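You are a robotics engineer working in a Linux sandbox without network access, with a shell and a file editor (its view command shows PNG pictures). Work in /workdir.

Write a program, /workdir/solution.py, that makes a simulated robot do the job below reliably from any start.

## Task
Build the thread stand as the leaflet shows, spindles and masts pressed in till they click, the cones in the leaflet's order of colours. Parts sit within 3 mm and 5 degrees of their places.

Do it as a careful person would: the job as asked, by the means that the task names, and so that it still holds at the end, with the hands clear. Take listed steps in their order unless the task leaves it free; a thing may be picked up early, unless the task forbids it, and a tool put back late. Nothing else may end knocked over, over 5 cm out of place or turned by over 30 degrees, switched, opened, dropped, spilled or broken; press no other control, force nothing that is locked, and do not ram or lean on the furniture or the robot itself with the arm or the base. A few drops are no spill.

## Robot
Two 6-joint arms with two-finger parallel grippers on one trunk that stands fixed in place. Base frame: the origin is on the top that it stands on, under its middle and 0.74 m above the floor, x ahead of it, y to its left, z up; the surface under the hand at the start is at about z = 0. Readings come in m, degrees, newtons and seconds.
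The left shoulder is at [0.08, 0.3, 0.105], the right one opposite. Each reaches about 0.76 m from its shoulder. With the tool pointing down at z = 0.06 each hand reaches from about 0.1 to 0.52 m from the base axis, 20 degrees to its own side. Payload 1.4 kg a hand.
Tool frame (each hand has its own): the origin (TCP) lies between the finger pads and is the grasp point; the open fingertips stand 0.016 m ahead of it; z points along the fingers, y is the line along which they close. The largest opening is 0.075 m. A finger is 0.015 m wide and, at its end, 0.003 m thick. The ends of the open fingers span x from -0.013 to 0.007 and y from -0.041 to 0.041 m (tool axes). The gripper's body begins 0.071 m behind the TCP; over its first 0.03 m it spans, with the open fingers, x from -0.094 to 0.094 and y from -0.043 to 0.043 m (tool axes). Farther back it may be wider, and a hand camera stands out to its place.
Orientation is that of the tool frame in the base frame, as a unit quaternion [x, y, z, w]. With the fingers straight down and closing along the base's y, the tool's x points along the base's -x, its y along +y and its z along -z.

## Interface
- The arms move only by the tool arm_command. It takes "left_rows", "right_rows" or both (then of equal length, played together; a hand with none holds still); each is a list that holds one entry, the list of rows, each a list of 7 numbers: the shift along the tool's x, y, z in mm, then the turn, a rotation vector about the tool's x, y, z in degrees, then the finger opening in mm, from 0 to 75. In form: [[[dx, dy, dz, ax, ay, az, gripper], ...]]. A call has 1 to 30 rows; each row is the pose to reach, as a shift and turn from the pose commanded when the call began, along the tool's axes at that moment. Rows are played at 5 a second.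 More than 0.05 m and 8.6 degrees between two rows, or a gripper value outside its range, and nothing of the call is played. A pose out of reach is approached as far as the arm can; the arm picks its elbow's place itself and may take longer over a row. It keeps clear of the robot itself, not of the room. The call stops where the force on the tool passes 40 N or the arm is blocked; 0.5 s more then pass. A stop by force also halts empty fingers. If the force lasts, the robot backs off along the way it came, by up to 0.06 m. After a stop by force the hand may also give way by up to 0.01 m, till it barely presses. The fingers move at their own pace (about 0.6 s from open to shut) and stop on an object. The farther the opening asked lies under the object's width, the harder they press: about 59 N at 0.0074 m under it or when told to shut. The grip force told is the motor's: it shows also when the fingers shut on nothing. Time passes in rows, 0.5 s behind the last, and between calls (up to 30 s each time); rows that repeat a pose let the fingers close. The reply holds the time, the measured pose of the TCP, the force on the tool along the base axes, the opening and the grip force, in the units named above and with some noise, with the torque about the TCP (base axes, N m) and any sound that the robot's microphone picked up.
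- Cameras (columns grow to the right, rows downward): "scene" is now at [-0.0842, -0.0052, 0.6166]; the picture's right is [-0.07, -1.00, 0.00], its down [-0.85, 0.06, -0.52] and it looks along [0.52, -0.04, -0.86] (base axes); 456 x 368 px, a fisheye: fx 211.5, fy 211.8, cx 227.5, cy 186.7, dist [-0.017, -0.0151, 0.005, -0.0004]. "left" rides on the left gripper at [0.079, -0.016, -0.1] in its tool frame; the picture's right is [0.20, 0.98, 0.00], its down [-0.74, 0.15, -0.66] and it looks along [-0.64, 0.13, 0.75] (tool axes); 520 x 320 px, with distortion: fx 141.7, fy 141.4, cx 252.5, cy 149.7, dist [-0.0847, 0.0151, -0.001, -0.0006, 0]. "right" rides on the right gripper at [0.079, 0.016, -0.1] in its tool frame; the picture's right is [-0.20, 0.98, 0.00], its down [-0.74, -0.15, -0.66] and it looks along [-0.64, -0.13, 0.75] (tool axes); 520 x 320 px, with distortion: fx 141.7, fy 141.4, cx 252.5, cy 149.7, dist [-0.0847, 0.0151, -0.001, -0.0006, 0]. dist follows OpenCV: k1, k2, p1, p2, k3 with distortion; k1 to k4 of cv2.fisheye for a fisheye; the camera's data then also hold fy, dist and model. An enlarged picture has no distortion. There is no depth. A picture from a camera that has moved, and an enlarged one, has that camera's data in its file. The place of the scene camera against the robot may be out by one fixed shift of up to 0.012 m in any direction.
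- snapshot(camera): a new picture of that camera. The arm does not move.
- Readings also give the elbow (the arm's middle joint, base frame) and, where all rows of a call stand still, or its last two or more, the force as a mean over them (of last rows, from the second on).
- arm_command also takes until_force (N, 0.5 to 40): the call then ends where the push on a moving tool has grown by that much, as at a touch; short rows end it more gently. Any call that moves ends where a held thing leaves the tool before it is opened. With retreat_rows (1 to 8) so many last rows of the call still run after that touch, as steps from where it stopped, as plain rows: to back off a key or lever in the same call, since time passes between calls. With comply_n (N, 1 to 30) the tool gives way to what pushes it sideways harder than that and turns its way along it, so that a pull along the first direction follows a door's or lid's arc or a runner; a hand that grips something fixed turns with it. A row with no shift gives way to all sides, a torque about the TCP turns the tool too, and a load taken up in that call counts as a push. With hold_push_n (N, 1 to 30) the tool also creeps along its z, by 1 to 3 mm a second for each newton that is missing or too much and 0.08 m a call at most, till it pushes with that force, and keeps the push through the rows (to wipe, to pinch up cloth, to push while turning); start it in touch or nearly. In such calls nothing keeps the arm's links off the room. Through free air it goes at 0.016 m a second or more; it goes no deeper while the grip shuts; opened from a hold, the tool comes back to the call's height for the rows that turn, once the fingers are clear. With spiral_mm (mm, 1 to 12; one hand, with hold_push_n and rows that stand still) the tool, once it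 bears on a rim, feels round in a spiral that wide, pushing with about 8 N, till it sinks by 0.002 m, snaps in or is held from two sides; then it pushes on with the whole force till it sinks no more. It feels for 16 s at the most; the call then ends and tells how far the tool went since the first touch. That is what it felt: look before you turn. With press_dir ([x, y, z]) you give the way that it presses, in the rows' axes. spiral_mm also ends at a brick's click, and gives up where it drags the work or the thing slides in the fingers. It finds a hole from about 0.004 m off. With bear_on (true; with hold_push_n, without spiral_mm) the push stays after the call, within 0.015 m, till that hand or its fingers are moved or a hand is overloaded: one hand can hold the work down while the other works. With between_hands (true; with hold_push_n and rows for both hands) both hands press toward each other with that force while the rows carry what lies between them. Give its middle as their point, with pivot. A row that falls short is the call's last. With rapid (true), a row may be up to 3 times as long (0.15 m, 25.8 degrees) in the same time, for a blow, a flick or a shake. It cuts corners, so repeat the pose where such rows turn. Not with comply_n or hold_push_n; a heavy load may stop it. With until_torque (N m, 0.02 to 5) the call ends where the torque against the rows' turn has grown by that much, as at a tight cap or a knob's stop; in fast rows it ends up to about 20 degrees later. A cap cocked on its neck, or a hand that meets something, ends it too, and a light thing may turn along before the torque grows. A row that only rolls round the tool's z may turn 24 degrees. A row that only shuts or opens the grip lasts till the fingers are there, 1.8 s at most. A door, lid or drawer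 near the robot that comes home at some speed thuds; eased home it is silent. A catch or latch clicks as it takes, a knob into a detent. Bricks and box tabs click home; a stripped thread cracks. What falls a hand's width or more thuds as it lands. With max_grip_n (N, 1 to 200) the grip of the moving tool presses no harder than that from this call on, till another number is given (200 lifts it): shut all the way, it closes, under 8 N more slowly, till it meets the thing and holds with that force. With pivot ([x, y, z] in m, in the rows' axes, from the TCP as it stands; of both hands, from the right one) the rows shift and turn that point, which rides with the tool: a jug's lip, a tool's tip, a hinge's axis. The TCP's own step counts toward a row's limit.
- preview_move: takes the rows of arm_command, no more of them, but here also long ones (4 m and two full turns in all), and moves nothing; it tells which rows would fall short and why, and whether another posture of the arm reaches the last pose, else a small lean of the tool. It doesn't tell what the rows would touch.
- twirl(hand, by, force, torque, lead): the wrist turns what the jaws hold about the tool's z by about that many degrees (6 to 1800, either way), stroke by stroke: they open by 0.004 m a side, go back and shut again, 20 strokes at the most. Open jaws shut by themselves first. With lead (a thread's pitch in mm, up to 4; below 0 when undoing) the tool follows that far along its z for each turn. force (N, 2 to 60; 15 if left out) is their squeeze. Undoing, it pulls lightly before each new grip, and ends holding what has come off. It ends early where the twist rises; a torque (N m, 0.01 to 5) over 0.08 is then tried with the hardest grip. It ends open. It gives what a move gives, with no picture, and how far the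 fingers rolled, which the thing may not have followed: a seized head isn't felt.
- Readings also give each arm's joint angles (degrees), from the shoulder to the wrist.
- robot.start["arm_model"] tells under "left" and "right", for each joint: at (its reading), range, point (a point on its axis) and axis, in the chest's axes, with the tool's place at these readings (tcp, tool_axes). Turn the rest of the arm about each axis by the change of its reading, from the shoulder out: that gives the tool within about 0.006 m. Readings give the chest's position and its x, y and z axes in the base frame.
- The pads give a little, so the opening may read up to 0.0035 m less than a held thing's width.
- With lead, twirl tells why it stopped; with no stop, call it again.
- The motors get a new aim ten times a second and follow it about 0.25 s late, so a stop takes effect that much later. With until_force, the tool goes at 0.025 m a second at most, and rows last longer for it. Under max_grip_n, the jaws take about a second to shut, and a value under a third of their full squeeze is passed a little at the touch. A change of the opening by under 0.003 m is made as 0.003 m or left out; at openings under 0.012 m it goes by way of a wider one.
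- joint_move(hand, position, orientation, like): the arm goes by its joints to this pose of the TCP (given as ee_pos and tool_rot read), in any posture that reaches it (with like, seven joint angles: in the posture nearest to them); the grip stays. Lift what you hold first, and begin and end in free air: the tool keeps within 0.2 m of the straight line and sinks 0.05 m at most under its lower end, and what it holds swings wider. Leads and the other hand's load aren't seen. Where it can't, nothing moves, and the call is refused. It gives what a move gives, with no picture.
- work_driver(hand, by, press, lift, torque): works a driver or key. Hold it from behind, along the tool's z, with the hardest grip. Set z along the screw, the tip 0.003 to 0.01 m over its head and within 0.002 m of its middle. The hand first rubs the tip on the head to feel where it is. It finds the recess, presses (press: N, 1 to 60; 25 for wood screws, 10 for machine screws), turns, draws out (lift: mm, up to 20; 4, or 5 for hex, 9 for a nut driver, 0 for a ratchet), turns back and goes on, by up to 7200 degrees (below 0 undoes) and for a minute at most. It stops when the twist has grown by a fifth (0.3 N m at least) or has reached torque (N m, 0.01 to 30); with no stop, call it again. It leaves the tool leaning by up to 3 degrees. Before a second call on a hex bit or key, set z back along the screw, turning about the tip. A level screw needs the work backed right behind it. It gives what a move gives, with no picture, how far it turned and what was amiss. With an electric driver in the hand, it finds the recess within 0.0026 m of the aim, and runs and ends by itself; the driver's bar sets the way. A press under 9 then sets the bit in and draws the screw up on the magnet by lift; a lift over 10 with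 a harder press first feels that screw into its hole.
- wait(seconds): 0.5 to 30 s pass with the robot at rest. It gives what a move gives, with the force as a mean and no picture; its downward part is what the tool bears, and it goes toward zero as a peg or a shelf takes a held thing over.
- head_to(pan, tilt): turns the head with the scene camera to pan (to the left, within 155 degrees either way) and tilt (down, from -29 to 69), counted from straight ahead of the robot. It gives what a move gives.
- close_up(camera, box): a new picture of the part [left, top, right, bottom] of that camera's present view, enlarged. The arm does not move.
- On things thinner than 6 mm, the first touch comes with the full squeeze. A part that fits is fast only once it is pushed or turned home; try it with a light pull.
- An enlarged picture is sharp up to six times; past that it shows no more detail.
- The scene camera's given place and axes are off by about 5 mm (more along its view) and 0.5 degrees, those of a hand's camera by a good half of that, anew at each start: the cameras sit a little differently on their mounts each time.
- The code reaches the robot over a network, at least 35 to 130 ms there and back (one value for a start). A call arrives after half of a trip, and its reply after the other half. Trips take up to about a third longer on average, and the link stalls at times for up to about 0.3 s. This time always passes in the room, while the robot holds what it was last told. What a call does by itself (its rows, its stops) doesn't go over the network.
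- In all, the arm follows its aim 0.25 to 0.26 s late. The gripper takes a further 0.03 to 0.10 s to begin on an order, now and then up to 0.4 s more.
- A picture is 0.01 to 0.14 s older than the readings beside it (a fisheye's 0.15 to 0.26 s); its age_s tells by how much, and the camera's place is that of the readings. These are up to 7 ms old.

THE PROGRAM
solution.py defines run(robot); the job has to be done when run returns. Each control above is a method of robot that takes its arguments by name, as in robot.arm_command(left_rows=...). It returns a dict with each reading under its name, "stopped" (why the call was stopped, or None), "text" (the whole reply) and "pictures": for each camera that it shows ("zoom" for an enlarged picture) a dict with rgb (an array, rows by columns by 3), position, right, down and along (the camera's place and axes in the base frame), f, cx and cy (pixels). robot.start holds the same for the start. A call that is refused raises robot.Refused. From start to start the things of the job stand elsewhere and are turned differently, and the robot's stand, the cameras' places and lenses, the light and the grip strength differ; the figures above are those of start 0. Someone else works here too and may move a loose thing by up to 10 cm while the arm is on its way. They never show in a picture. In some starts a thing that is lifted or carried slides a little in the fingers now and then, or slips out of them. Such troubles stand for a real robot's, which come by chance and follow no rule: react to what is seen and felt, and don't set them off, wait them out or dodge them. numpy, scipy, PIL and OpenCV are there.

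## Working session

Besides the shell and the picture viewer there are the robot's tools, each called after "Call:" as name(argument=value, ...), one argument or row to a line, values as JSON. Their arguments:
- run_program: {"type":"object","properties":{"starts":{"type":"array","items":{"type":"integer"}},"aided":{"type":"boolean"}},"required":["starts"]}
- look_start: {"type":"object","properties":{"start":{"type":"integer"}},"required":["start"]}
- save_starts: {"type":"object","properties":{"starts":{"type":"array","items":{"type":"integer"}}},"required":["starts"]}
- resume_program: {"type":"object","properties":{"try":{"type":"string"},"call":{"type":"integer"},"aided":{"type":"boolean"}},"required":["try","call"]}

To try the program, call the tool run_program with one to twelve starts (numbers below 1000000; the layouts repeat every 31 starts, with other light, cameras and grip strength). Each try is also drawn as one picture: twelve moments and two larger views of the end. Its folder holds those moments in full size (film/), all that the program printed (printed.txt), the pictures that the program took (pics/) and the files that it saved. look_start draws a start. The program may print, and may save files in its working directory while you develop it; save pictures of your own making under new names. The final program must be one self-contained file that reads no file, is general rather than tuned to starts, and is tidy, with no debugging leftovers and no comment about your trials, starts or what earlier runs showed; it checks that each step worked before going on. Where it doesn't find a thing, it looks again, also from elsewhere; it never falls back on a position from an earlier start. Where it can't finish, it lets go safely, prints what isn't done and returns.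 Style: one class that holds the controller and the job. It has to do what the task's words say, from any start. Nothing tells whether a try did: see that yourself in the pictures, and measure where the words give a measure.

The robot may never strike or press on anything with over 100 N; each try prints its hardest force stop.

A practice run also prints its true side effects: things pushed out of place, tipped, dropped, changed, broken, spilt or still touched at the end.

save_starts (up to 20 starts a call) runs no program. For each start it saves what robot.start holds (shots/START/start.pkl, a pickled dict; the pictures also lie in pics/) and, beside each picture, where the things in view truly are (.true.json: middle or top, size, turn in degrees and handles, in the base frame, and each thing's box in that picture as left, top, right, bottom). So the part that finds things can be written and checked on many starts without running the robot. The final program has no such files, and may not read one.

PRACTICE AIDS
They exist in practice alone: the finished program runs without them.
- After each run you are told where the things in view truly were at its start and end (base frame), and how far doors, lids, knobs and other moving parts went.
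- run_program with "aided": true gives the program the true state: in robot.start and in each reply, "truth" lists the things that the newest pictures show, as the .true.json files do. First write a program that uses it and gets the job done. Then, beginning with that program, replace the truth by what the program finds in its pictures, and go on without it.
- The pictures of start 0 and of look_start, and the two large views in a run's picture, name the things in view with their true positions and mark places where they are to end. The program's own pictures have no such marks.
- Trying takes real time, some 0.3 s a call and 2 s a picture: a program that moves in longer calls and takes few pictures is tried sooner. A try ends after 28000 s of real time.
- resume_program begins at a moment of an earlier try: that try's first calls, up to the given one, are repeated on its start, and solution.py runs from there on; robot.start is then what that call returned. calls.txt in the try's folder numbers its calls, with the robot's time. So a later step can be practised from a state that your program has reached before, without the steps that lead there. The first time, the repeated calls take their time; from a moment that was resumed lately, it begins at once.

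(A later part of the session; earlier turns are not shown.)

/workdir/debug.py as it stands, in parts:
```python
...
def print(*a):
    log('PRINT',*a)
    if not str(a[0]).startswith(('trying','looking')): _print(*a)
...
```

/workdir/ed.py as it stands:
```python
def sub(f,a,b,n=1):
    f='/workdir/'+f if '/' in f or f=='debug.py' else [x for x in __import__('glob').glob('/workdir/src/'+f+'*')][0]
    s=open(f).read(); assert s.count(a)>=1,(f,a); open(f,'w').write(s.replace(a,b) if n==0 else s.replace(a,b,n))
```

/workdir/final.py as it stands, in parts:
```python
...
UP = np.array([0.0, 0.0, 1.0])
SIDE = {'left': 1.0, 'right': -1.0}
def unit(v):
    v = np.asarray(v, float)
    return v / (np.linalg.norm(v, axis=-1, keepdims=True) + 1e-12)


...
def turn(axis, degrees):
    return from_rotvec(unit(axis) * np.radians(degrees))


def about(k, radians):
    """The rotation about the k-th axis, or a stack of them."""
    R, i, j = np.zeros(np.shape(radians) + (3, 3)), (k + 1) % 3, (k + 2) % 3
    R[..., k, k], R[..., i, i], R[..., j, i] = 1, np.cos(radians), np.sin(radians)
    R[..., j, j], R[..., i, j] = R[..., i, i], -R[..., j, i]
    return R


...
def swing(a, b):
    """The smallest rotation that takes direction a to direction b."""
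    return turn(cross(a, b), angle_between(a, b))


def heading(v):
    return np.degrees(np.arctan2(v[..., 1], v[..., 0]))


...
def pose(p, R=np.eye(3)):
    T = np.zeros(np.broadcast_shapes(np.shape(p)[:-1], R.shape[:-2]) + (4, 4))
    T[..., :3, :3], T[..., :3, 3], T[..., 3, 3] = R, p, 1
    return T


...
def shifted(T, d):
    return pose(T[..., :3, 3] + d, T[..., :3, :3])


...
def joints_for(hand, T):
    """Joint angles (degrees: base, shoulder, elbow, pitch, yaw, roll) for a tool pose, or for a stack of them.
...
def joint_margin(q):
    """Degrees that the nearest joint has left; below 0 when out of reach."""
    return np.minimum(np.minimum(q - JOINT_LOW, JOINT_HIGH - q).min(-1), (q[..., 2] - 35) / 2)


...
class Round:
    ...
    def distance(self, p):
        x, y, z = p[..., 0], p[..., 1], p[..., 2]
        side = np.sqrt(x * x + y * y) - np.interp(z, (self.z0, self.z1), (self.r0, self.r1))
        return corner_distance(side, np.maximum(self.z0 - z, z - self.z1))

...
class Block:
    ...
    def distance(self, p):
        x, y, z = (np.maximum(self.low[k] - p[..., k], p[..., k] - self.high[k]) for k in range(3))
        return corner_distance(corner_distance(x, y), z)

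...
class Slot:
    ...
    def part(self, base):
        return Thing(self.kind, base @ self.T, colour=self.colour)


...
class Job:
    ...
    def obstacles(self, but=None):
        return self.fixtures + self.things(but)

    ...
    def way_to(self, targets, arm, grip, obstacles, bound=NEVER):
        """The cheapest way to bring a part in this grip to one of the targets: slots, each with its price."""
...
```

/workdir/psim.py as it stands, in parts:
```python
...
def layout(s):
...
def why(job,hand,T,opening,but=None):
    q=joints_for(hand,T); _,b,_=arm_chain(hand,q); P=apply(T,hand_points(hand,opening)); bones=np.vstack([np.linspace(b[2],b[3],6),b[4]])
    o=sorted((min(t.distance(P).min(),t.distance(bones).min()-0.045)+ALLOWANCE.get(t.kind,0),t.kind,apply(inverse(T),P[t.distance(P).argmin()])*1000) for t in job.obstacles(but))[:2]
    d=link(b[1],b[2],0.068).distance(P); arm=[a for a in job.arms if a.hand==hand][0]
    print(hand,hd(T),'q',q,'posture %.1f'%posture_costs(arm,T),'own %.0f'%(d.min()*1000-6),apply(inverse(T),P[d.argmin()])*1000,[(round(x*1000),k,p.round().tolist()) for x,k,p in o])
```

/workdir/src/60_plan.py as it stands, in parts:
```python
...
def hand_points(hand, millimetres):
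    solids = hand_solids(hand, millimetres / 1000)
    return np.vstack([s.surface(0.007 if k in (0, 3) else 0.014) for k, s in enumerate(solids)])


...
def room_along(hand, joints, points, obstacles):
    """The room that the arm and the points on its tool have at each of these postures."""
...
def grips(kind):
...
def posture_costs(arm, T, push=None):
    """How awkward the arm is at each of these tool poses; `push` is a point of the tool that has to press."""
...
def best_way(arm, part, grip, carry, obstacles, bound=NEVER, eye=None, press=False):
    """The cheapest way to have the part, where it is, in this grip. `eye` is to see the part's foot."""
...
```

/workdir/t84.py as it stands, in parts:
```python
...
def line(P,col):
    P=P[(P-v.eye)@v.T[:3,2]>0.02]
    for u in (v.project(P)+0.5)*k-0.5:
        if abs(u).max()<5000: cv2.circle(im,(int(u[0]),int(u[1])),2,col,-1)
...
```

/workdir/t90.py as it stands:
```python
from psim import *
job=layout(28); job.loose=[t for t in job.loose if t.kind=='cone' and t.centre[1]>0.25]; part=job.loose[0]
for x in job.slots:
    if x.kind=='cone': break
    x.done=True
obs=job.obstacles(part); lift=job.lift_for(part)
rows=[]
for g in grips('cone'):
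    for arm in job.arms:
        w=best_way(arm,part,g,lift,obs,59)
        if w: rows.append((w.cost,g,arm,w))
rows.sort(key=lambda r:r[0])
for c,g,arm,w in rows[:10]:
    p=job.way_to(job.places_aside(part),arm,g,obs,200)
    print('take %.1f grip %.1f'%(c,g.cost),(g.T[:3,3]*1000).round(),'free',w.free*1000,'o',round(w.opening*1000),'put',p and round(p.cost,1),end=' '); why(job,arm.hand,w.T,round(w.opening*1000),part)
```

```bash
cd /workdir; python3 - <<'E'
from ed import sub
sub('60',"np.array([0, -8, 8, -16, 16, -25, 25])","np.array([0, -8, 8])")
sub('60',"eye=None, press=False):\n    \"\"\"The cheapest way to have the part, where it is, in this grip. `eye` is to see the part's foot.\"\"\"",
 "eye=None, press=False, skew=0):\n    \"\"\"The cheapest way to have the part, where it is, in this grip. `eye` is to see the part's foot. With `skew`\n    the hand is turned that far about the vertical, and the closing fingers swing the part into line.\"\"\"")
sub('60',"@ grip.T\n    costs = np.where","@ grip.T\n    T[:, :3, :3] = turn(UP, skew) @ T[:, :3, :3]\n    costs = np.where")
E
sed -i 's/        w=best_way(arm,part,g,lift,obs,59)/      for sk in (0,-12,12,-22,22):\n        w=best_way(arm,part,g,lift,obs,59,skew=sk)/; s/rows.append((w.cost,g,arm,w))/rows.append((w.cost,g,arm,w,sk))/; s/for c,g,arm,w in rows\[:10\]:/for c,g,arm,w,sk in rows[:16]:\n    print(sk,end=" ")/' t90.py; python3 t90.py
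```

```text
0 take 28.5 grip 6.7 [-3.  0.  9.] free [ 30. -44.  53.] o 68 put 3.1 right p[180. 264. 25.] hd 124 tilt 46 q [ 72.  51.  62.  36.  34. -53.] posture 1.1 own 184 [ -38.   32. -190.] [(-5, 'robot', [-90.0, 48.0, -50.0]), (12, 'ground', [103.0, 32.0, -88.0])]
-22 take 39.4 grip 7.3 [ 7.  0. 14.] free [ 19. -27.  67.] o 68 put 4.1 left p[178. 269. 29.] hd 125 tilt 26 q [-37.   4. 134.  67.   8.  34.] posture 0.3 own 0 [ 92. -32. -88.] [(1, 'robot', [5.0, -37.0, 16.0]), (11, 'ground', [-20.0, 39.0, 7.0])]
-22 take 44.2 grip 6.9 [ 1.  0. 18.] free [ 19. -27.  67.] o 68 put 4.4 left p[176. 271. 23.] hd 125 tilt 26 q [-37.   4. 136.  65.   8.  34.] posture 0.3 own -2 [ 92. -32. -88.] [(-3, 'robot', [5.0, -37.0, 16.0]), (7, 'ground', [-25.0, 40.0, 2.0])]
0 take 46.5 grip 6.3 [ 2.  0. 15.] free [ 30. -44.  53.] o 68 put 3.1 right p[178. 268. 20.] hd 124 tilt 46 q [ 72.  52.  61.  35.  34. -53.] posture 1.0 own 184 [ -38.   32. -190.] [(-10, 'robot', [-90.0, 48.0, -50.0]), (8, 'ground', [103.0, 32.0, -88.0])]
-12 take 48.5 grip 7.1 [ 7.  0. 15.] free [ 18. -12.  72.] o 68 put 3.5 left p[177. 270. 29.] hd 146 tilt 17 q [-28.  -4. 137.  65.   2.  34.] posture 0.2 own -11 [ 92. -32. -88.] [(-5, 'robot', [92.0, -32.0, -88.0]), (14, 'ground', [-10.0, 37.0, 16.0])]
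-22 take 49.2 grip 7.1 [ 7.  0. 15.] free [ 16. -15.  72.] o 68 put 3.5 left p[177. 270. 29.] hd 136 tilt 17 q [-33.  -6. 138.  64.   3.  40.] posture 0.3 own -9 [  5. -62. -50.] [(1, 'robot', [5.0, -37.0, 16.0]), (13, 'ground', [-15.0, 34.0, 12.0])]
-12 take 50.3 grip 7.3 [ 7.  0. 14.] free [ 23. -23.  67.] o 68 put 4.1 left p[178. 269. 29.] hd 135 tilt 26 q [-33.   5. 133.  68.   5.  30.] posture 0.2 own -11 [103. -32. -88.] [(4, 'robot', [5.0, -37.0, 16.0]), (13, 'ground', [-10.0, 37.0, 16.0])]
0 take 50.5 grip 6.2 [-3.  0. 15.] free [ 30. -44.  53.] o 67 put 3.1 right p[177. 269. 25.] hd 124 tilt 46 q [ 72.  51.  60.  36.  34. -53.] posture 1.0 own 184 [ -25.   32. -190.] [(-11, 'robot', [-90.0, 47.0, -50.0]), (12, 'ground', [103.0, 32.0, -88.0])]
-22 take 53.0 grip 6.6 [ 1.  0. 24.] free [ 22. -38.  61.] o 67 put 4.5 left p[172. 275. 22.] hd 120 tilt 36 q [-41.  12. 134.  68.  11.  30.] posture 0.2 own -6 [103. -32. -88.] [(-8, 'robot', [5.0, -37.0, 16.0]), (5, 'ground', [-34.0, 37.0, -7.0])]
-12 take 53.8 grip 6.6 [ 7.  0. 21.] free [ 18. -12.  72.] o 67 put 3.6 left p[173. 275. 28.] hd 146 tilt 17 q [-28.  -6. 138.  64.   2.  35.] posture 0.2 own -12 [ 80. -32. -88.] [(-7, 'robot', [80.0, -32.0, -88.0]), (14, 'ground', [-10.0, 36.0, 16.0])]
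-22 take 54.5 grip 6.7 [ 1.  0. 18.] free [ 16. -15.  72.] o 68 put 3.7 left p[175. 271. 22.] hd 136 tilt 17 q [-33.  -5. 139.  63.   3.  40.] posture 0.3 own -9 [  5. -62. -50.] [(-1, 'robot', [5.0, -37.0, 16.0]), (7, 'ground', [-10.0, 37.0, 16.0])]
-12 take 54.9 grip 6.8 [ 7.  0. 20.] free [ 23. -23.  67.] o 67 put 4.2 left p[174. 274. 28.] hd 135 tilt 26 q [-32.   4. 134.  67.   6.  30.] posture 0.2 own -12 [103. -32. -88.] [(-1, 'robot', [5.0, -37.0, 16.0]), (13, 'ground', [-10.0, 37.0, 16.0])]
-12 take 55.0 grip 6.7 [ 1.  0. 18.] free [ 18. -12.  72.] o 68 put 3.7 left p[175. 271. 22.] hd 146 tilt 17 q [-29.  -4. 138.  63.   2.  34.] posture 0.2 own -13 [ 92. -32. -88.] [(-10, 'robot', [92.0, -32.0, -88.0]), (7, 'ground', [-10.0, 37.0, 16.0])]
-12 take 55.3 grip 6.9 [ 1.  0. 18.] free [ 23. -23.  67.] o 68 put 4.4 left p[176. 271. 23.] hd 135 tilt 26 q [-33.   6. 134.  66.   5.  30.] posture 0.2 own -13 [103. -32. -88.] [(1, 'robot', [5.0, -37.0, 16.0]), (7, 'ground', [-10.0, 37.0, 16.0])]
-22 take 56.4 grip 6.8 [ 7.  0. 20.] free [ 19. -27.  67.] o 67 put 4.2 left p[174. 274. 28.] hd 125 tilt 26 q [-37.   2. 136.  67.   8.  35.] posture 0.3 own -4 [  5. -53. -35.] [(-4, 'robot', [5.0, -37.0, 16.0]), (12, 'ground', [-25.0, 39.0, 2.0])]
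-12 take 58.7 grip 6.9 [ 7.  0. 17.] free [12. -1. 74.] o 68 put 3.0 left p[176. 271. 29.] hd 176 tilt 9 q [-23. -14. 141.  62.  -3.  39.] posture 0.3 own -14 [ 69. -32. -88.] [(-14, 'robot', [92.0, -32.0, -88.0]), (15, 'ground', [-10.0, 37.0, 16.0])]
```

```bash
cd /workdir; cat > t91.py <<'E'
from psim import *
job=layout(28); job.loose=[t for t in job.loose if t.kind=='cone' and t.centre[1]>0.25]; part=job.loose[0]
obs=job.obstacles(part); body=[t for t in obs if t.kind=='robot' and t.distance(part.centre)<0.15]
out=[]
for hand in SIDE:
 for g in grips('cone'):
  if g.T[2,3]>0.03: continue
  for skew in (0,-12,12,-24,24,-36,36):
    spins=heading(-part.T[2,:3])-heading(g.T[:3,2])+np.array([0,-8,8,-16,16,-25,25])
    T=part.T@pose(np.zeros(3),about(2,np.radians(spins)))@g.T; T[:,:3,:3]=turn(UP,skew)@T[:,:3,:3]
    m=joint_margin(joints_for(hand,T)); m2=joint_margin(joints_for(hand,shifted(T,0.04*UP))); m3=joint_margin(joints_for(hand,shifted(T,-0.075*T[:,:3,2])))
    for k in np.flatnonzero((m>2)&(T[:,2,2]<0.2)):
        q=joints_for(hand,T[k:k+1])
        r=min(room_along(hand,q,hand_points(hand,68),obs)[0],room_along(hand,q,hand_points(hand,75),body)[0])
        out.append((r,hand,skew,m[k],m2[k],m3[k],g,T[k],k))
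for hand in SIDE:
  for r,_,skew,m,m2,m3,g,T,k in sorted((o for o in out if o[1]==hand),key=lambda o:-o[0])[:9]:
    print('sk %d m %.0f %.0f %.0f room %.0f k%d grip %s'%(skew,m,m2,m3,r*1000,k,(g.T[:3,3]*1000).round()),end=' '); why(job,hand,T,68,part)
E
python3 t91.py | cut -c1-260
```

```text
sk -12 m 21 10 4 room 2 k4 grip [ 7.  0. 15.] left p[178. 271. 29.] hd 164 tilt 22 q [-24.   0. 134.  67.  -3.  41.] posture 0.3 own 3 [ 80. -32. -88.] [(4, 'robot', [5.0, -37.0, 16.0]), (9, 'ground', [-10.0, 37.0, 16.0])]
sk -12 m 18 8 1 room 2 k4 grip [ 7.  0. 14.] left p[179. 270. 29.] hd 148 tilt 29 q [-29.   9. 130.  70.   1.  37.] posture 0.3 own 5 [103. -32. -88.] [(4, 'robot', [5.0, -37.0, 16.0]), (9, 'ground', [-10.0, 37.0, 16.0])]
sk -12 m 19 9 2 room 0 k6 grip [ 7.  0. 17.] left p[178. 272. 28.] hd -164 tilt 25 q [-13.  -0. 134.  69. -12.  54.] posture 0.6 own 3 [  5. -62. -50.] [(5, 'robot', [5.0, -37.0, 16.0]), (5, 'ground', [-10.0, 37.0, 16.0])]
sk -12 m 14 5 -2 room -0 k4 grip [ 7.  0. 13.] left p[180. 269. 28.] hd 139 tilt 38 q [-33.  17. 127.  74.   5.  33.] posture 0.2 own 4 [103. -32. -88.] [(4, 'robot', [5.0, -37.0, 16.0]), (5, 'ground', [-34.0, 41.0, -6.0])]
sk 0 m 20 10 3 room -2 k6 grip [ 7.  0. 17.] left p[178. 272. 28.] hd -152 tilt 25 q [ -8.  -1. 134.  68. -15.  47.] posture 0.5 own -2 [ 80. -32. -88.] [(2, 'robot', [103.0, -32.0, -88.0]), (5, 'ground', [-10.0, 37.0, 16.0])]
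sk 0 m 20 10 3 room -2 k6 grip [ 7.  0. 23.] left p[174. 277. 28.] hd -152 tilt 25 q [ -7.  -2. 135.  68. -14.  48.] posture 0.6 own -2 [ 80. -32. -88.] [(2, 'robot', [92.0, -32.0, -88.0]), (5, 'ground', [-10.0, 37.0, 16.0])]
sk -24 m 16 6 -1 room -3 k4 grip [ 7.  0. 13.] left p[180. 269. 28.] hd 127 tilt 38 q [-39.  16. 129.  72.   8.  38.] posture 0.3 own 12 [  5. -41.  -7.] [(0, 'robot', [5.0, -37.0, 16.0]), (5, 'ground', [-25.0, 37.0, 2.0])]
sk -12 m 17 7 0 room -3 k6 grip [ 7.  0. 15.] left p[179. 271. 28.] hd 175 tilt 29 q [-20.   6. 130.  71.  -7.  49.] posture 0.5 own 9 [  5. -42. -11.] [(4, 'robot', [5.0, -37.0, 16.0]), (4, 'ground', [-10.0, 37.0, 16.0])]
sk -24 m 17 7 -0 room -3 k6 grip [ 7.  0. 15.] left p[179. 271. 28.] hd 163 tilt 29 q [-25.   6. 131.  71.  -4.  54.] posture 0.6 own 4 [  5. -62. -50.] [(0, 'robot', [5.0, -37.0, 16.0]), (4, 'ground', [-10.0, 37.0, 16.0])]
sk 12 m 6 2 4 room 11 k1 grip [ 7.  0. 13.] right p[177. 267. 29.] hd 132 tilt 36 q [ 66.  61.  48.  55.  32. 104.] posture 3.1 own 170 [ -38.  -32. -190.] [(11, 'ground', [-90.0, -62.0, -50.0]), (13, 'ground', [-10.0, -37.0, 16.0])]
sk 12 m 6 1 4 room 11 k1 grip [ 7.  0. 19.] right p[174. 271. 28.] hd 132 tilt 36 q [ 66.  62.  46.  55.  32. 105.] posture 3.4 own 171 [ -38.  -32. -190.] [(11, 'ground', [-90.0, -62.0, -50.0]), (12, 'robot', [5.0, -37.0, 16.0])]
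sk 24 m 4 -3 -1 room 9 k3 grip [-3.  0.  9.] right p[180. 264. 25.] hd 141 tilt 47 q [ 70.  60.  43.  58.  44. -86.] posture 3.7 own 166 [ -76.   32. -190.] [(9, 'ground', [103.0, 32.0, -88.0]), (9, 'ground', [5.0, 37.0, 16.0])]
sk 24 m 3 -4 -1 room 8 k3 grip [-3.  0. 15.] right p[176. 268. 25.] hd 141 tilt 47 q [ 70.  61.  42.  58.  44. -85.] posture 4.2 own 167 [ -76.   32. -190.] [(8, 'ground', [103.0, 32.0, -88.0]), (8, 'ground', [5.0, 37.0, 16.0])]
sk 12 m 14 10 15 room 8 k3 grip [-3.  0.  9.] right p[180. 264. 25.] hd 129 tilt 47 q [ 71.  50.  63.  37.  38. -70.] posture 1.6 own 178 [ -76.   32. -190.] [(8, 'robot', [-90.0, 34.0, -50.0]), (9, 'ground', [103.0, 32.0, -88.0])]
sk 12 m 5 -2 3 room 6 k1 grip [-3.  0.  9.] right p[180. 264. 25.] hd 136 tilt 46 q [ 70.  59.  45.  53.  40. -68.] posture 2.7 own 174 [ -38.   32. -190.] [(6, 'robot', [-90.0, 34.0, -50.0]), (12, 'ground', [103.0, 32.0, -88.0])]
sk 12 m 13 10 14 room 2 k3 grip [-3.  0. 15.] right p[176. 268. 25.] hd 129 tilt 47 q [ 71.  51.  61.  37.  38. -69.] posture 1.6 own 179 [ -76.   32. -190.] [(2, 'robot', [-90.0, 34.0, -50.0]), (8, 'ground', [103.0, 32.0, -88.0])]
sk 12 m 6 2 4 room 1 k1 grip [ 1.  0. 18.] right p[175. 270. 23.] hd 132 tilt 36 q [ 66.  62.  47.  55.  32. 105.] posture 3.2 own 171 [ -38.  -32. -190.] [(6, 'ground', [-90.0, -62.0, -50.0]), (7, 'ground', [-10.0, -37.0, 16.0])]
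sk 12 m 4 -2 3 room 1 k1 grip [ 2.  0. 15.] right p[178. 268. 20.] hd 136 tilt 46 q [ 71.  60.  44.  53.  40. -68.] posture 2.9 own 175 [ -38.   32. -190.] [(1, 'robot', [-90.0, 34.0, -50.0]), (8, 'ground', [103.0, 32.0, -88.0])]
```

```bash
cd /workdir; python3 - <<'E'
from ed import sub
sub('60',"np.array([0, -8, 8])","np.array([0, -8, 8, -16, 16])")
sub('60',"""    frees = np.array([-0.075 * T[:, :3, 2], np.tile(0.07 * UP, (len(T), 1))])
    costs = np.maximum(costs, posture_costs(arm, shifted(T, carry)))
    costs = np.maximum(costs, posture_costs(arm, shifted(T, frees))) + [[0], [0.2]] + lying * (T[:, 2, 1] / 0.2) ** 2
""","""    back, up = -T[:, :3, 2], np.tile(UP, (len(T), 1))
    frees = np.array([0.075 * back, 0.07 * up] + [0.038 * back] * (part.kind == 'bar'))
    costs = np.maximum(posture_costs(arm, shifted(T, frees)), np.maximum(costs, posture_costs(arm, shifted(T, carry))))
    costs += np.c_[[0, 0.2, 4]][:len(frees)] + lying * (T[:, 2, 1] / 0.2) ** 2
""")
sub('70',"""        for grip, arm in product(grips(part.kind), arms):
            left = bound - grip.cost
            take = left > least and best_way(arm, part, grip, lift, beside, left - least)
            put = take and self.way_to(targets, arm, grip, obstacles, left - take.cost)
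            if put:
                bound = grip.cost + take.cost + put.cost
""","""        skews = (0, -12, 12) if part.kind in ('cone', 'holder') and part.lean > 45 else (0,)
        for skew, grip, arm in product(skews, grips(part.kind), arms):
            cost = grip.cost + abs(skew) / 2
            take = bound - cost > least and best_way(arm, part, grip, lift, beside, bound - cost - least, skew=skew)
            put = take and self.way_to(targets, arm, grip, obstacles, bound - cost - take.cost)
            if put:
                bound = cost + take.cost + put.cost
""")
sub('70',"""        R = swing(held[:3, :3] @ grip[:3, 1], [0, 1, 0]) @ held[:3, :3]
""","""        across = unit(grip[:3, 1] * [1, 1, part.kind == 'bar'])
        R = swing(held[:3, :3] @ across, [0, 1, 0]) @ held[:3, :3]
""")
E
(python3 psim.py 26 bar; python3 psim.py 26 cone) > ps_a.txt & python3 psim.py 28 cone; wait; cat ps_a.txt
```

```text
28 cone yellow -> cone 2  22s cost 1.1 right [282. 120. 54.] lean 0 grip 20/66 | take 0.0 p[280. 116. 72.] hd 60 tilt 20 o61 | put 0.8 p[365. -46. 100.] hd 60 tilt 20
28 cone blue -> cone 3  20s cost 2.6 left [385. 220. 54.] lean 0 grip 40/64 | take 0.0 p[379. 221. 71.] hd -10 tilt 40 o61 | put 0.7 p[366. -94. 99.] hd -80 tilt 40
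28 cone white -> cone 4  20s cost 2.4 right [419. 140. 54.] lean 0 grip 40/64 | take 0.0 p[415. 135. 71.] hd 50 tilt 40 o61 | put 0.6 p[ 363. -163. 99.] hd 50 tilt 40
28 cone red -> a free place (lean 95) 46s cost 27.4 right [156. 293. 19.] lean 95 grip 140/9 | take 5.2 p[180. 264. 25.] hd 129 tilt 47 o68 | put 9.4 p[380. 193. 31.] hd 45 tilt 45
28 cone red -> cone 1  17s cost 6.4 left [407. 220. 25.] lean 95 grip 80/69 | take 1.9 p[422. 236. 30.] hd -106 tilt 17 o59 | put 1.0 p[364. 23. 104.] hd -70 tilt 80
28 cone green -> a free place (lean 95) 81s cost 15.8 left [116. 80. 19.] lean 95 grip 100/61 | take 1.5 p[102. 80. 25.] hd -119 tilt 9 o61 | put 9.9 p[293. 160. 31.] hd 180 tilt 5
28 cone green -> cone 5  1s cost 6.8 right [307. 160. 25.] lean 95 grip 60/62 | take 2.9 p[292. 160. 31.] hd -0 tilt 35 o61 | put 1.2 p[ 362. -221. 96.] hd 50 tilt 60
26 bar navy -> a free place (lean 0) 16s cost 26.4 right [176. 245. 12.] lean 0 grip 30/15 | take 6.5 p[181. 182. 21.] hd 95 tilt 30 o46 | put 16.4 p[226. 159. 33.] hd 90 tilt 30
26 bar navy -> the guide bar  11s cost 13.2 left [226. 222. 24.] lean 0 grip 30/10 | take 1.8 p[226. 278. 28.] hd 90 tilt 30 o37 | put 8.2 p[348. 166. 174.] hd -90 tilt 30
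26 cone red -> cone 1  0s cost 1.0 left [394. 458. 54.] lean 0 grip 20/66 | take 0.0 p[390. 456. 72.] hd 30 tilt 20 o61 | put 0.7 p[344. 341. 100.] hd -40 tilt 20
26 cone yellow -> cone 2  0s cost 1.3 left [219. 560. 54.] lean 0 grip 20/66 | take 0.1 p[218. 556. 72.] hd 80 tilt 20 o61 | put 0.9 p[345. 283. 100.] hd -50 tilt 20
26 cone blue -> cone 3  0s cost 0.7 left [200. 461. 54.] lean 0 grip 15/66 | take 0.1 p[199. 457. 73.] hd 70 tilt 15 o61 | put 0.6 p[345. 225. 101.] hd -50 tilt 15
26 cone white -> cone 4  0s cost 0.7 left [314. 457. 54.] lean 0 grip 15/66 | take 0.0 p[311. 455. 73.] hd 30 tilt 15 o61 | put 0.6 p[345. 167. 101.] hd -50 tilt 15
26 cone green -> cone 5  0s cost 0.8 left [288. 559. 54.] lean 0 grip 20/66 | take 0.0 p[285. 556. 72.] hd 50 tilt 20 o61 | put 0.6 p[346. 110. 100.] hd -60 tilt 20
```

```bash
cd /workdir; sh mk.sh; cat src/55_find.py | sed -n 1,150p
```

```text
2515 final.py


# ---------------------------------------------------------------- finding things

# The workplace, in the frame of the base as it is found: the mat, the leaflet behind it, and the room that
# the neighbours' work takes beside it. Travelling, the outstretched arm gives the top of their leaflet a wide berth.
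MAT = Block((-0.17, 0.385), (-0.35, 0.365), (-BASE_Z, MAT_Z - BASE_Z))
OWN_AREA = Block((-0.34, 0.385), (-0.385, 0.57), (-BASE_Z, -BASE_Z))
TILES = grid([-0.22, -0.03, 0.16], [-0.28, -0.09, 0.1, 0.29, 0.47], -0.018).reshape(-1, 3)
LEAFLET = Block((-0.003, 0), (-0.216, 0.216), (0, 0.305))
LEAFLET_PLACE = pose([0.173, 0, MAT_Z - BASE_Z], turn([0, 1, 0], 33))
NEXT_LEAFLET_PLACE = pose([0.06, -0.396, -BASE_Z], turn([0, 1, 0], 33))
NEIGHBOURS = [(NEXT_LEAFLET_PLACE, Block((0, 0.1), (-0.5, 0), (0, 0.31))),
              (np.eye(4), Block((-0.22, 0.3), (-0.9, -0.4), (-BASE_Z, 0.04))),
              (np.eye(4), Block((-0.4, 0), (0.61, 1.1), (-BASE_Z, 0.1))),
              (np.eye(4), Block((0, 0.4), (0.61, 1.1), (-BASE_Z, 0.26)))]
BERTH = Block((-0.025, 0.1), (-0.5, 0.025), (0.22, 0.335))
BAR_REST = [Block((-0.146, -0.098), (y - 0.008, y + 0.008), (MAT_Z - BASE_Z, -0.012)) for y in (-0.1, 0.1)] + [
    Block((-0.129, -0.115), (-0.1, 0.1), (MAT_Z - BASE_Z, -0.02))]
BASE_HOLES = [Block((-0.005, 0.005), (y - 0.005, y + 0.005), (0, 0)) for _, y, _ in (*SPINDLE_HOLES, *MAST_HOLES)]
BASE_RIM = [Block(x, y, (-0.006, 0)) for x, y in [
    *(((x - 0.002, x + 0.002), (-BASE_HALF, BASE_HALF)) for x in (-0.066, BASE_BACK)),
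    *(((-0.066, BASE_BACK), (y - 0.002, y + 0.002)) for y in (-BASE_HALF, BASE_HALF))]]
BAR_ON_REST = pose([-0.122, 0, -0.012])
RACK_SOCKETS = [('spindle' if k < 2 else 'mast', np.array([0.042 * k, 0, 0.014])) for k in range(-3, 4)]
LEAFLET_CONES = np.array([[[0, y - 0.0142 * k, z - 0.0021 * k] for k in range(5)]
                          for y, z in ((-0.125, 0.212), (-0.0225, 0.074))])
RODS = ('spindle', 'mast')
LEAST_MATCH = {'spindle': 0.48, 'mast': 0.48, 'holder': 0.33, 'cone': 0.33, 'bar': 0.4, 'rack': 0.45}
LEAST_STEEL = 0.25
LYING = {'cone': 94.6, 'holder': 105.0, 'spindle': 90.0, 'mast': 90.0}


def peaks(score, size, least):
    """Where a table of scores is highest within a window of this size, the highest first."""
    found = np.argwhere((score == ndimage.maximum_filter(score, size)) & (score > least))
    return sorted(map(tuple, found), key=lambda at: -score[at])


def base_guesses(view):
    """Poses at which a pale face of the base's size may lie, the likeliest first."""
    step, xs, ys = 0.004, np.arange(0.0, 0.8, 0.004), np.arange(-0.7, 0.7, 0.004)
    light = np.log(view.sample(grid(xs, ys, BASE_Z))[..., 2] + 20)
    near = grid(*[np.arange(-0.22, 0.221, step)] * 2, BASE_Z - 0.01)
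    guesses = []
    for yaw in range(-40, 41, 8):
        gaps = SHAPES['base'][0].distance(apply(inverse(pose([0, 0, BASE_Z], turn(UP, yaw))), near))
        inside, around = gaps < -0.002, (gaps > 0.004) & (gaps < 0.03)
        score = cv2.filter2D(light, -1, np.float32(inside / inside.sum() - around / around.sum()))
        for i, j in peaks(score, 25, 0.05):
            guesses.append((score[i, j], pose([xs[i], ys[j], BASE_Z], turn(UP, yaw))))
    chosen = []
    for _, T in sorted(guesses, key=lambda g: -g[0]):
        if all(gap(T, other)[0] > 0.04 for other in chosen):
            chosen.append(T)
    return chosen[:4]


def level_frame(T):
    """The nearest pose at which the base lies flat on the mat."""
    return pose([*T[:2, 3], BASE_Z], turn(UP, heading(T[:3, 0])))


def white_of(view, frame):
    """The colour in which this camera shows the base's top."""
    P = apply(frame, grid(np.linspace(-0.058, 0.04, 15), np.linspace(-0.16, 0.16, 33)))
    rgb = view.sample(P)[view.shows(P)]
    light = rgb[:, 2]
    low, high = np.percentile(light, [60, 90])
    return np.median(rgb[(light >= low) & (light <= high)], axis=0)


def patches(view, colour, size, area, known):
    """Points in the room at which patches of a colour show, the strongest first."""
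    ground = view.at_height(np.stack(np.meshgrid(np.arange(view.w), np.arange(view.h)), -1), 0.02)
    ahead = (ground - view.eye) @ view.T[:3, 2] > 0
    own = likeness(view, colour) * (ahead & (area.distance(ground) < 0.025))
    own = own * (1 - silhouette(view, view.cover + known, 2))
    pixels = size / view.pixel_size(ground[view.h // 2, view.w // 2])
    strength = cv2.GaussianBlur(own.astype(np.float32), (0, 0), float(np.clip(pixels, 1, 20)))
    return [ground[at] for at in peaks(strength, int(np.clip(3 * pixels, 3, 60)), 0.15)]


def resting_turns(kind, yaw):
    if kind in LYING:
        return [np.eye(3)] + [turn(UP, yaw + k) @ turn([0, 1, 0], LYING[kind]) for k in range(0, 360, 45)]
    if kind == 'bar':
        return [turn(UP, yaw + 90) @ turn([0, 1, 0], roll) for roll in (0, 90)]
    return [turn(UP, wrap(yaw, 180))]


def resting_spread(thing, shift):
    """How a thing at rest may lie otherwise than thought."""
    if thing.kind == 'bar':
        along = thing.T[:3, 1]
        return motions([shift, 2 * shift, 0.006], [4, 3, 2], np.array([unit(cross(along, UP)), along, UP]).T)
    if thing.kind == 'rack':
        return motions([2.5 * shift, shift, 0], [0, 0, 2], thing.T[:3, :3])
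    if thing.lean > 45:
        return motions([shift, shift, 0.002], [1.5, 1.5, 1500 * shift])
    if thing.colour == 'steel':
        return motions([0.001, 0.001, 0.0004], [3, 3, 0], about=thing.T[:3, 3], centre=thing.centre)
    return motions([shift, shift, 0.0015], [4, 4, 0] if thing.kind == 'holder' else [1, 1, 0])


def seated(found, part):
    """Whether what was found is this part in its place."""
    near = np.linalg.norm(found.centre - part.centre) < (0.0027 if part.kind == 'bar' else 0.004)
    return found.match > LEAST_MATCH[part.kind] and near and angle_between(found.T[:3, 2], part.T[:3, 2]) < 5


def coverage(view, thing, others):
    """The share of the thing's visible outline area that has its colour, and that area in pixels."""
    body = silhouette(view, [Thing(thing.kind, thing.T, painted(thing))]) > hidden(view, thing, others)
    return (likeness(view, thing.colour)[body].mean() if body.any() else 0.0), body.sum()


def eyelet_share(view, bar):
    """How well the white eyelets, which are alike on both faces, show where this pose of the bar has them."""
    facing = unit(view.eye - bar.centre) @ bar.T[:3, 2]
    if abs(facing) < 0.15:
        return 0.4
    rings = np.vstack([Round.ring(bar.height * (facing > 0), 0.004, 12) + hole for hole in SPINDLE_HOLES])
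    return 1 - view.sample(apply(bar.T, rings)[None], likeness(view, 'navy')).mean()


def fit_along(thing, views, spread, others, levels=3):
    """As `fit`; but the bar and the rack may be far off along their length, which only their ends tell."""
    found = fit(thing, views, spread, others, levels)
    if thing.kind not in ('bar', 'rack'):
        return found
    along = found.T[:3, np.argmax(thing.corners.max(0))]
    loose = np.vstack([0.4 * spread, np.r_[0.005 * along, 0, 0, 0]])
    pool = [fit(found.at(shifted(found.T, 0.012 * k * along)), views, loose, others, 2) for k in range(-7, 8)]
    slid = fit(max(pool, key=lambda t: t.match), views, spread, others, levels)
    return slid if slid.match > found.match + 0.025 else found


def identify(part, view, point, others, floor):
    """The part at rest where it best explains the patch of its colour near `point`; None if it doesn't."""
    alike = [o for o in others if o.colour == part.colour or o.kind == 'base' and part.colour in ('white', 'navy')]
    own = (likeness(view, part.colour) > 0.5) & (silhouette(view, view.cover + alike, 2) == 0)
    own = cv2.morphologyEx(own.astype(np.uint8), cv2.MORPH_OPEN, disc(0.0015 / view.pixel_size(point)))
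    ground = view.at_height(np.argwhere(own)[:, ::-1], point[2])
    for reach in (1.2, 1.2, 1.1, 1.1, 1.1, 1.1):
        near = ground[np.linalg.norm(ground - point, axis=1) < reach * part.radius]
        if len(near) < 20:
            return None
        point = near.mean(0)
    yaw = heading(np.linalg.eigh(np.cov(near[:, :2].T))[1][:, -1])
```

Call:
run_program(
  starts=[30,26,28],
)

```text
start 30: the program ran to its end; ended at 1087 s after 851 calls; force stops 0; side effects: none; picture: runs/037_start30/film.png
truly, at the start (base frame, m): stand base middle [0.35, 0.104, 0.018], turned -91.0 degrees; cone holder middle [0.424, 0.367, 0.031], turned -3.0 degrees; machine cone middle [0.33, 0.439, 0.054], turned 167.0 degrees; cone holder middle [0.485, 0.311, 0.031], turned -95.0 degrees; machine cone middle [0.22, 0.399, 0.054], turned 11.0 degrees; cone holder middle [0.472, 0.102, 0.031], turned -1.0 degrees; machine cone middle [0.421, 0.442, 0.054], turned 86.0 degrees; cone holder middle [0.445, -0.238, 0.031], turned -127.0 degrees; machine cone middle [0.477, 0.219, 0.054], turned -175.0 degrees; cone holder middle [0.482, -0.059, 0.031], turned 121.0 degrees; machine cone middle [0.504, 0.378, 0.054], turned 30.0 degrees; guide bar middle [0.237, 0.106, 0.024], turned -91.0 degrees; spindle middle [0.274, -0.145, 0.071], turned -1.0 degrees; spindle middle [0.316, -0.145, 0.071], turned -1.0 degrees; spindle middle [0.358, -0.146, 0.071], turned -1.0 degrees; spindle middle [0.4, -0.147, 0.071], turned -1.0 degrees
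truly, at the end (base frame, m): stand base middle [0.35, 0.104, 0.018], turned -91.0 degrees; cone holder middle [0.361, 0.162, 0.055], turned -85.0 degrees; machine cone middle [0.36, 0.22, 0.082], turned 91.0 degrees; cone holder middle [0.361, 0.22, 0.055], turned -156.0 degrees; machine cone middle [0.361, 0.163, 0.082], turned -120.0 degrees; cone holder middle [0.36, 0.104, 0.055], turned -32.0 degrees; machine cone middle [0.36, 0.105, 0.082], turned 6.0 degrees; cone holder middle [0.359, 0.046, 0.055], turned -58.0 degrees; machine cone middle [0.477, 0.219, 0.054], turned -177.0 degrees; cone holder middle [0.358, -0.013, 0.055], turned 170.0 degrees; machine cone middle [0.358, -0.012, 0.082], turned -51.0 degrees; guide bar middle [0.237, 0.106, 0.024], turned -91.0 degrees; spindle middle [0.359, 0.046, 0.065], turned 69.0 degrees; mast middle [0.442, -0.148, 0.104], turned -1.0 degrees; mast middle [0.484, -0.149, 0.104], turned -1.0 degrees; orange banded cone middle [0.065, 0.727, 0.048], turned 70.0 degrees
not done: cone 4, mast 1, mast 2, the guide bar

start 26: the program ran to its end; ended at 1848 s after 1434 calls; force stops 0; side effects: none; picture: runs/037_start26/film.png
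truly, at the start (base frame, m): stand base middle [0.339, 0.222, 0.018], turned -90.0 degrees; cone holder middle [0.471, 0.405, 0.031], turned -110.0 degrees; machine cone middle [0.394, 0.458, 0.054], turned 0.0 degrees; cone holder middle [0.46, 0.296, 0.031], turned 0.0 degrees; machine cone middle [0.219, 0.56, 0.054], turned 102.0 degrees; cone holder middle [0.442, 0.062, 0.031], turned 17.0 degrees; machine cone middle [0.2, 0.461, 0.054], turned 13.0 degrees; cone holder middle [0.447, -0.126, 0.031], turned 120.0 degrees; machine cone middle [0.314, 0.457, 0.054], turned 150.0 degrees; cone holder middle [0.237, -0.101, 0.031], turned 161.0 degrees; machine cone middle [0.288, 0.559, 0.054], turned -116.0 degrees; guide bar middle [0.176, 0.245, 0.012], turned 95.0 degrees; spindle middle [0.309, -0.028, 0.071], turned 0.0 degrees; spindle middle [0.351, -0.028, 0.071], turned 0.0 degrees; spindle middle [0.393, -0.027, 0.071], turned 0.0 degrees; mast middle [0.435, -0.027, 0.104], turned 0.0 degrees
truly, at the end (base frame, m): stand base middle [0.339, 0.222, 0.018], turned -90.0 degrees; cone holder middle [0.348, 0.339, 0.055], turned -70.0 degrees; machine cone middle [0.347, 0.339, 0.082], turned -40.0 degrees; cone holder middle [0.348, 0.28, 0.055], turned -18.0 degrees; machine cone middle [0.347, 0.281, 0.082], turned -9.0 degrees; cone holder middle [0.348, 0.223, 0.055], turned -53.0 degrees; machine cone middle [0.349, 0.223, 0.082], turned -139.0 degrees; cone holder middle [0.349, 0.106, 0.055], turned -149.0 degrees; machine cone middle [0.348, 0.164, 0.082], turned 70.0 degrees; cone holder middle [0.348, 0.164, 0.055], turned 151.0 degrees; machine cone middle [0.348, 0.106, 0.082], turned 148.0 degrees; guide bar middle [0.348, 0.222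, 0.17], turned 90.0 degrees; spindle middle [0.348, 0.222, 0.065], turned 21.0 degrees; spindle middle [0.348, 0.164, 0.065], turned 20.0 degrees; spindle middle [0.349, 0.106, 0.065], turned 39.0 degrees; mast middle [0.347, 0.378, 0.098], turned -11.0 degrees
the stand is built

start 28: the program ran to its end; ended at 1254 s after 896 calls; force stops 0; side effects: none; picture: runs/037_start28/film.png
truly, at the start (base frame, m): stand base middle [0.358, -0.1, 0.018], turned -90.0 degrees; cone holder middle [0.479, 0.065, 0.031], turned -180.0 degrees; machine cone middle [0.156, 0.293, 0.019], turned 41.0 degrees; cone holder middle [0.48, -0.027, 0.031], turned 0.0 degrees; machine cone middle [0.282, 0.12, 0.054], turned -179.0 degrees; cone holder middle [0.512, 0.175, 0.031], turned -140.0 degrees; machine cone middle [0.385, 0.22, 0.054], turned -137.0 degrees; cone holder middle [0.54, -0.438, 0.031], turned 130.0 degrees; machine cone middle [0.419, 0.14, 0.054], turned -135.0 degrees; cone holder middle [0.477, -0.136, 0.031], turned 157.0 degrees; machine cone middle [0.116, 0.08, 0.019], turned 94.0 degrees; guide bar middle [0.171, -0.142, 0.006], turned 91.0 degrees; spindle middle [0.244, -0.35, 0.071], turned 0.0 degrees; spindle middle [0.286, -0.35, 0.071], turned 0.0 degrees; spindle middle [0.328, -0.35, 0.071], turned 0.0 degrees; spindle middle [0.37, -0.35, 0.071], turned 0.0 degrees
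truly, at the end (base frame, m): stand base middle [0.358, -0.1, 0.018], turned -90.0 degrees; cone holder middle [0.367, 0.016, 0.055], turned 123.0 degrees; machine cone middle [0.368, 0.016, 0.082], turned -124.0 degrees; cone holder middle [0.368, -0.101, 0.055], turned 3.0 degrees; machine cone middle [0.367, -0.043, 0.082], turned -179.0 degrees; cone holder middle [0.368, -0.158, 0.055], turned -169.0 degrees; machine cone middle [0.368, -0.101, 0.082], turned 163.0 degrees; cone holder middle [0.368, -0.216, 0.055], turned 170.0 degrees; machine cone middle [0.369, -0.159, 0.082], turned -135.0 degrees; cone holder middle [0.368, -0.042, 0.055], turned 177.0 degrees; machine cone middle [0.367, -0.215, 0.082], turned -49.0 degrees; guide bar middle [0.366, -0.1, 0.171], turned 90.0 degrees; mast middle [0.368, 0.055, 0.098], turned 59.0 degrees; mast middle [0.367, -0.255, 0.099], turned 50.0 degrees; pink banded cone middle [0.065, 0.605, 0.048], turned 0.0 degrees; orange banded cone middle [0.065, 0.527, 0.048], turned 70.0 degrees
the stand is built
```

```bash
cd /workdir; cp -r src src_v15; grep PRINT runs/037_start30/log.txt; echo; grep PRINT runs/037_start26/log.txt; echo; grep PRINT runs/037_start28/log.txt; cat debug.py | head -80
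```

```text
 792 PRINT looking again: there is no way to take a cone
 816 PRINT looking again: there is no way to take a cone
 841 PRINT looking again: there is no way to take a cone
 850 PRINT not done: cone 4, mast 1, mast 2, the guide bar

 372 PRINT trying again: something is in the way to the holder
 628 PRINT trying again: a cone is not where it was
 675 PRINT trying again: a cone is not where it was
 744 PRINT trying again: something is in the way to the cone
 805 PRINT trying again: a cone does not keep still
 847 PRINT trying again: a cone is not where it was
 866 PRINT trying again: a cone is not where it was
1433 PRINT the stand is built

 895 PRINT the stand is built


# ======== practice only
import os,time,pickle,traceback
np.set_printoptions(precision=1,suppress=True,linewidth=220)
LOG=open('log.txt','w'); os.makedirs('dbg',exist_ok=True); NC=[0]; NP=[0]; JOB=[None]; CTX=['']; DYN=[]
def log(*a): LOG.write('%4d '%NC[0]+' '.join(' '.join(str(x).split()) if isinstance(x,np.ndarray) else str(x) for x in a)+'\n'); LOG.flush()
_print=print
def print(*a):
    log('PRINT',*a)
    if not str(a[0]).startswith(('trying','looking')): _print(*a)
ArmState.force=np.zeros(3)
class Rob:
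    def __init__(s,r): s.r=r; s.start=r.start; s.Refused=r.Refused; s.truth=None
    def __getattr__(s,n):
        f=getattr(s.r,n)
        def g(**k):
            NC[0]+=1
            if NC[0]==CAP: raise RuntimeError('call cap')
            r=f(**k)
            if 'truth' in r: s.truth=r['truth']
            if 'left_force' in r:
                for a in JOB[0].arms: a.force=np.array(r[a.hand+'_force'])
            if n not in('close_up','snapshot'):
                ex=[l for l in r['text'].split('\n') if l and not l.startswith(('left_','right_','chest','head ','clock','right joints','left joints','stops so far'))]
                if ex or r['stopped']: log('   TEXT',str(ex)[:200],'w',r['left_gripper_width'],r['right_gripper_width'])
            return r
        return g
def _draw(view,thing,im,col):
    for s in thing.solids:
        p=apply(inverse(view.T)@thing.T,s.corners)
        if p[:,2].min()<0.01: continue
        uv=view.project(apply(thing.T,s.corners))
        cv2.polylines(im,[np.round(cv2.convexHull(uv.astype(np.float32))*16).astype(np.int32)],True,col,1,cv2.LINE_AA,4)
def pack(v): return ({k:x for k,x in v.data.items() if k!='rgb'},cv2.imencode('.jpg',v.rgb,[1,98])[1],v.T,v.white,[(c.T,[s.corners for s in c.solids]) for c in v.cover])
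def packt(L): return [(o.kind,o.colour,o.T) for o in L]
_fit=fit
def fit(thing,views,spread,others=(),levels=3):
    f=_fit(thing,views,spread,others,levels)
    if CTX[0]=='inspect' and levels==2: log('   insp',thing.kind,'d',(f.centre-thing.centre)*1000,'lean %.1f match %.2f seen %.2f'%(f.lean,f.match,f.seen))
    if levels==3 and views:
        ims=[]
        for v in views:
            im=v.rgb.copy(); _draw(v,f,im,(255,0,255)); c=np.zeros((456,im.shape[1],3),np.uint8); c[:im.shape[0]]=im; ims.append(c)
        NP[0]+=1; name='dbg/%04d_%03d_%s'%(NC[0],NP[0],thing.kind)
        cv2.imwrite(name+'.jpg',np.hstack(ims)[...,::-1])
        if KEEP: pickle.dump((packt([thing,f]),spread,packt(others),[pack(v) for v in views]),open(name+'.pkl','wb'))
        d=difference(f.T,thing.T); log('   fit',thing.kind,'d',d[:3]*1000,np.degrees(d[3:]),'m %.2f s %.2f'%(f.match,f.seen),'dr',f.drift*1000,'nv',len(views),'c',f.centre*1000,'lean %.1f'%f.lean,terr(f))
    return f
KEEP=True; CAP=2500
NAMES={'spindle':'spindle','mast':'mast','holder':'cone holder','cone':'machine cone','bar':'guide bar'}
def terr(f):
    T=JOB[0].robot.truth
    if not T or not hasattr(JOB[0],'to_true'): return ''
    c=apply(JOB[0].to_true,f.centre); L=[(np.linalg.norm(np.array(t['centre'])-c),t) for t in T if t['name']==NAMES.get(f.kind)]
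    if not L: return ''
    e,t=min(L,key=lambda x:x[0]); return 'TE %s %s'%(' '.join(str((c-t['centre'])*1000).split()),t['tilt']) if e<0.04 else 'TE none'
def wrapm(name,pre=None,post=None):
    f=getattr(Job,name)
    def g(s,*a,**k):
        if pre: pre(s,*a,**k)
        t=time.process_time()
        r=f(s,*a,**k)
        if post: post(s,r,time.process_time()-t,*a,**k)
        return r
    setattr(Job,name,g)
def hd(T): return 'p%s hd %.0f tilt %.0f'%(' '.join(str((T[:3,3]*1000).round()).split()),heading(T[:3,2]),angle_between(T[:3,2],-UP))
def true_base(T):
    b=[t for t in T or [] if t['name']=='stand base']
    return pose([*b[0]['centre'][:2],0.03],turn(UP,b[0]['yaw']+90))@pose([0.0087,0,0]) if b else None
def pbase(s,r,t):
    tb=true_base(s.robot.truth or s.robot.start.get('truth'))
    if tb is not None: s.to_true=tb@inverse(s.base)
    log('base',s.base[:3,3]*1000,heading(s.base[:3,0]))
wrapm('find_base',post=pbase)
wrapm('calibrate_mount',post=lambda s,r,t,a:log('mount',a.hand,(a.mount-a.given_mount)[:3,3]*1000))
wrapm('read_leaflet',post=lambda s,r,t:log('colours',r))
wrapm('search',post=lambda s,r,t,o,a,k,c,n:[log('found',f.kind,f.colour,f.centre*1000,'lean %.0f match %.2f seen %.2f'%(f.lean,f.match,f.seen),terr(f)) for f in r])
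wrapm('search_rods',pre=lambda s,a:B0.update(l=list(s.loose)),post=lambda s,r,t,a:[log('found',f.kind,f.centre*1000,'lean %.0f'%f.lean,terr(f),'%.0fs'%t) for f in s.loose if not any(f is o for o in B0['l'])])
wrapm('glimpses',post=lambda s,r,t,a:[log('glimpse',a and a.hand,f.kind,f.centre*1000,'lean %.0f match %.2f seen %.2f'%(f.lean,f.match,f.seen),terr(f),'%.0fs'%t) for f in r[:6]])
```

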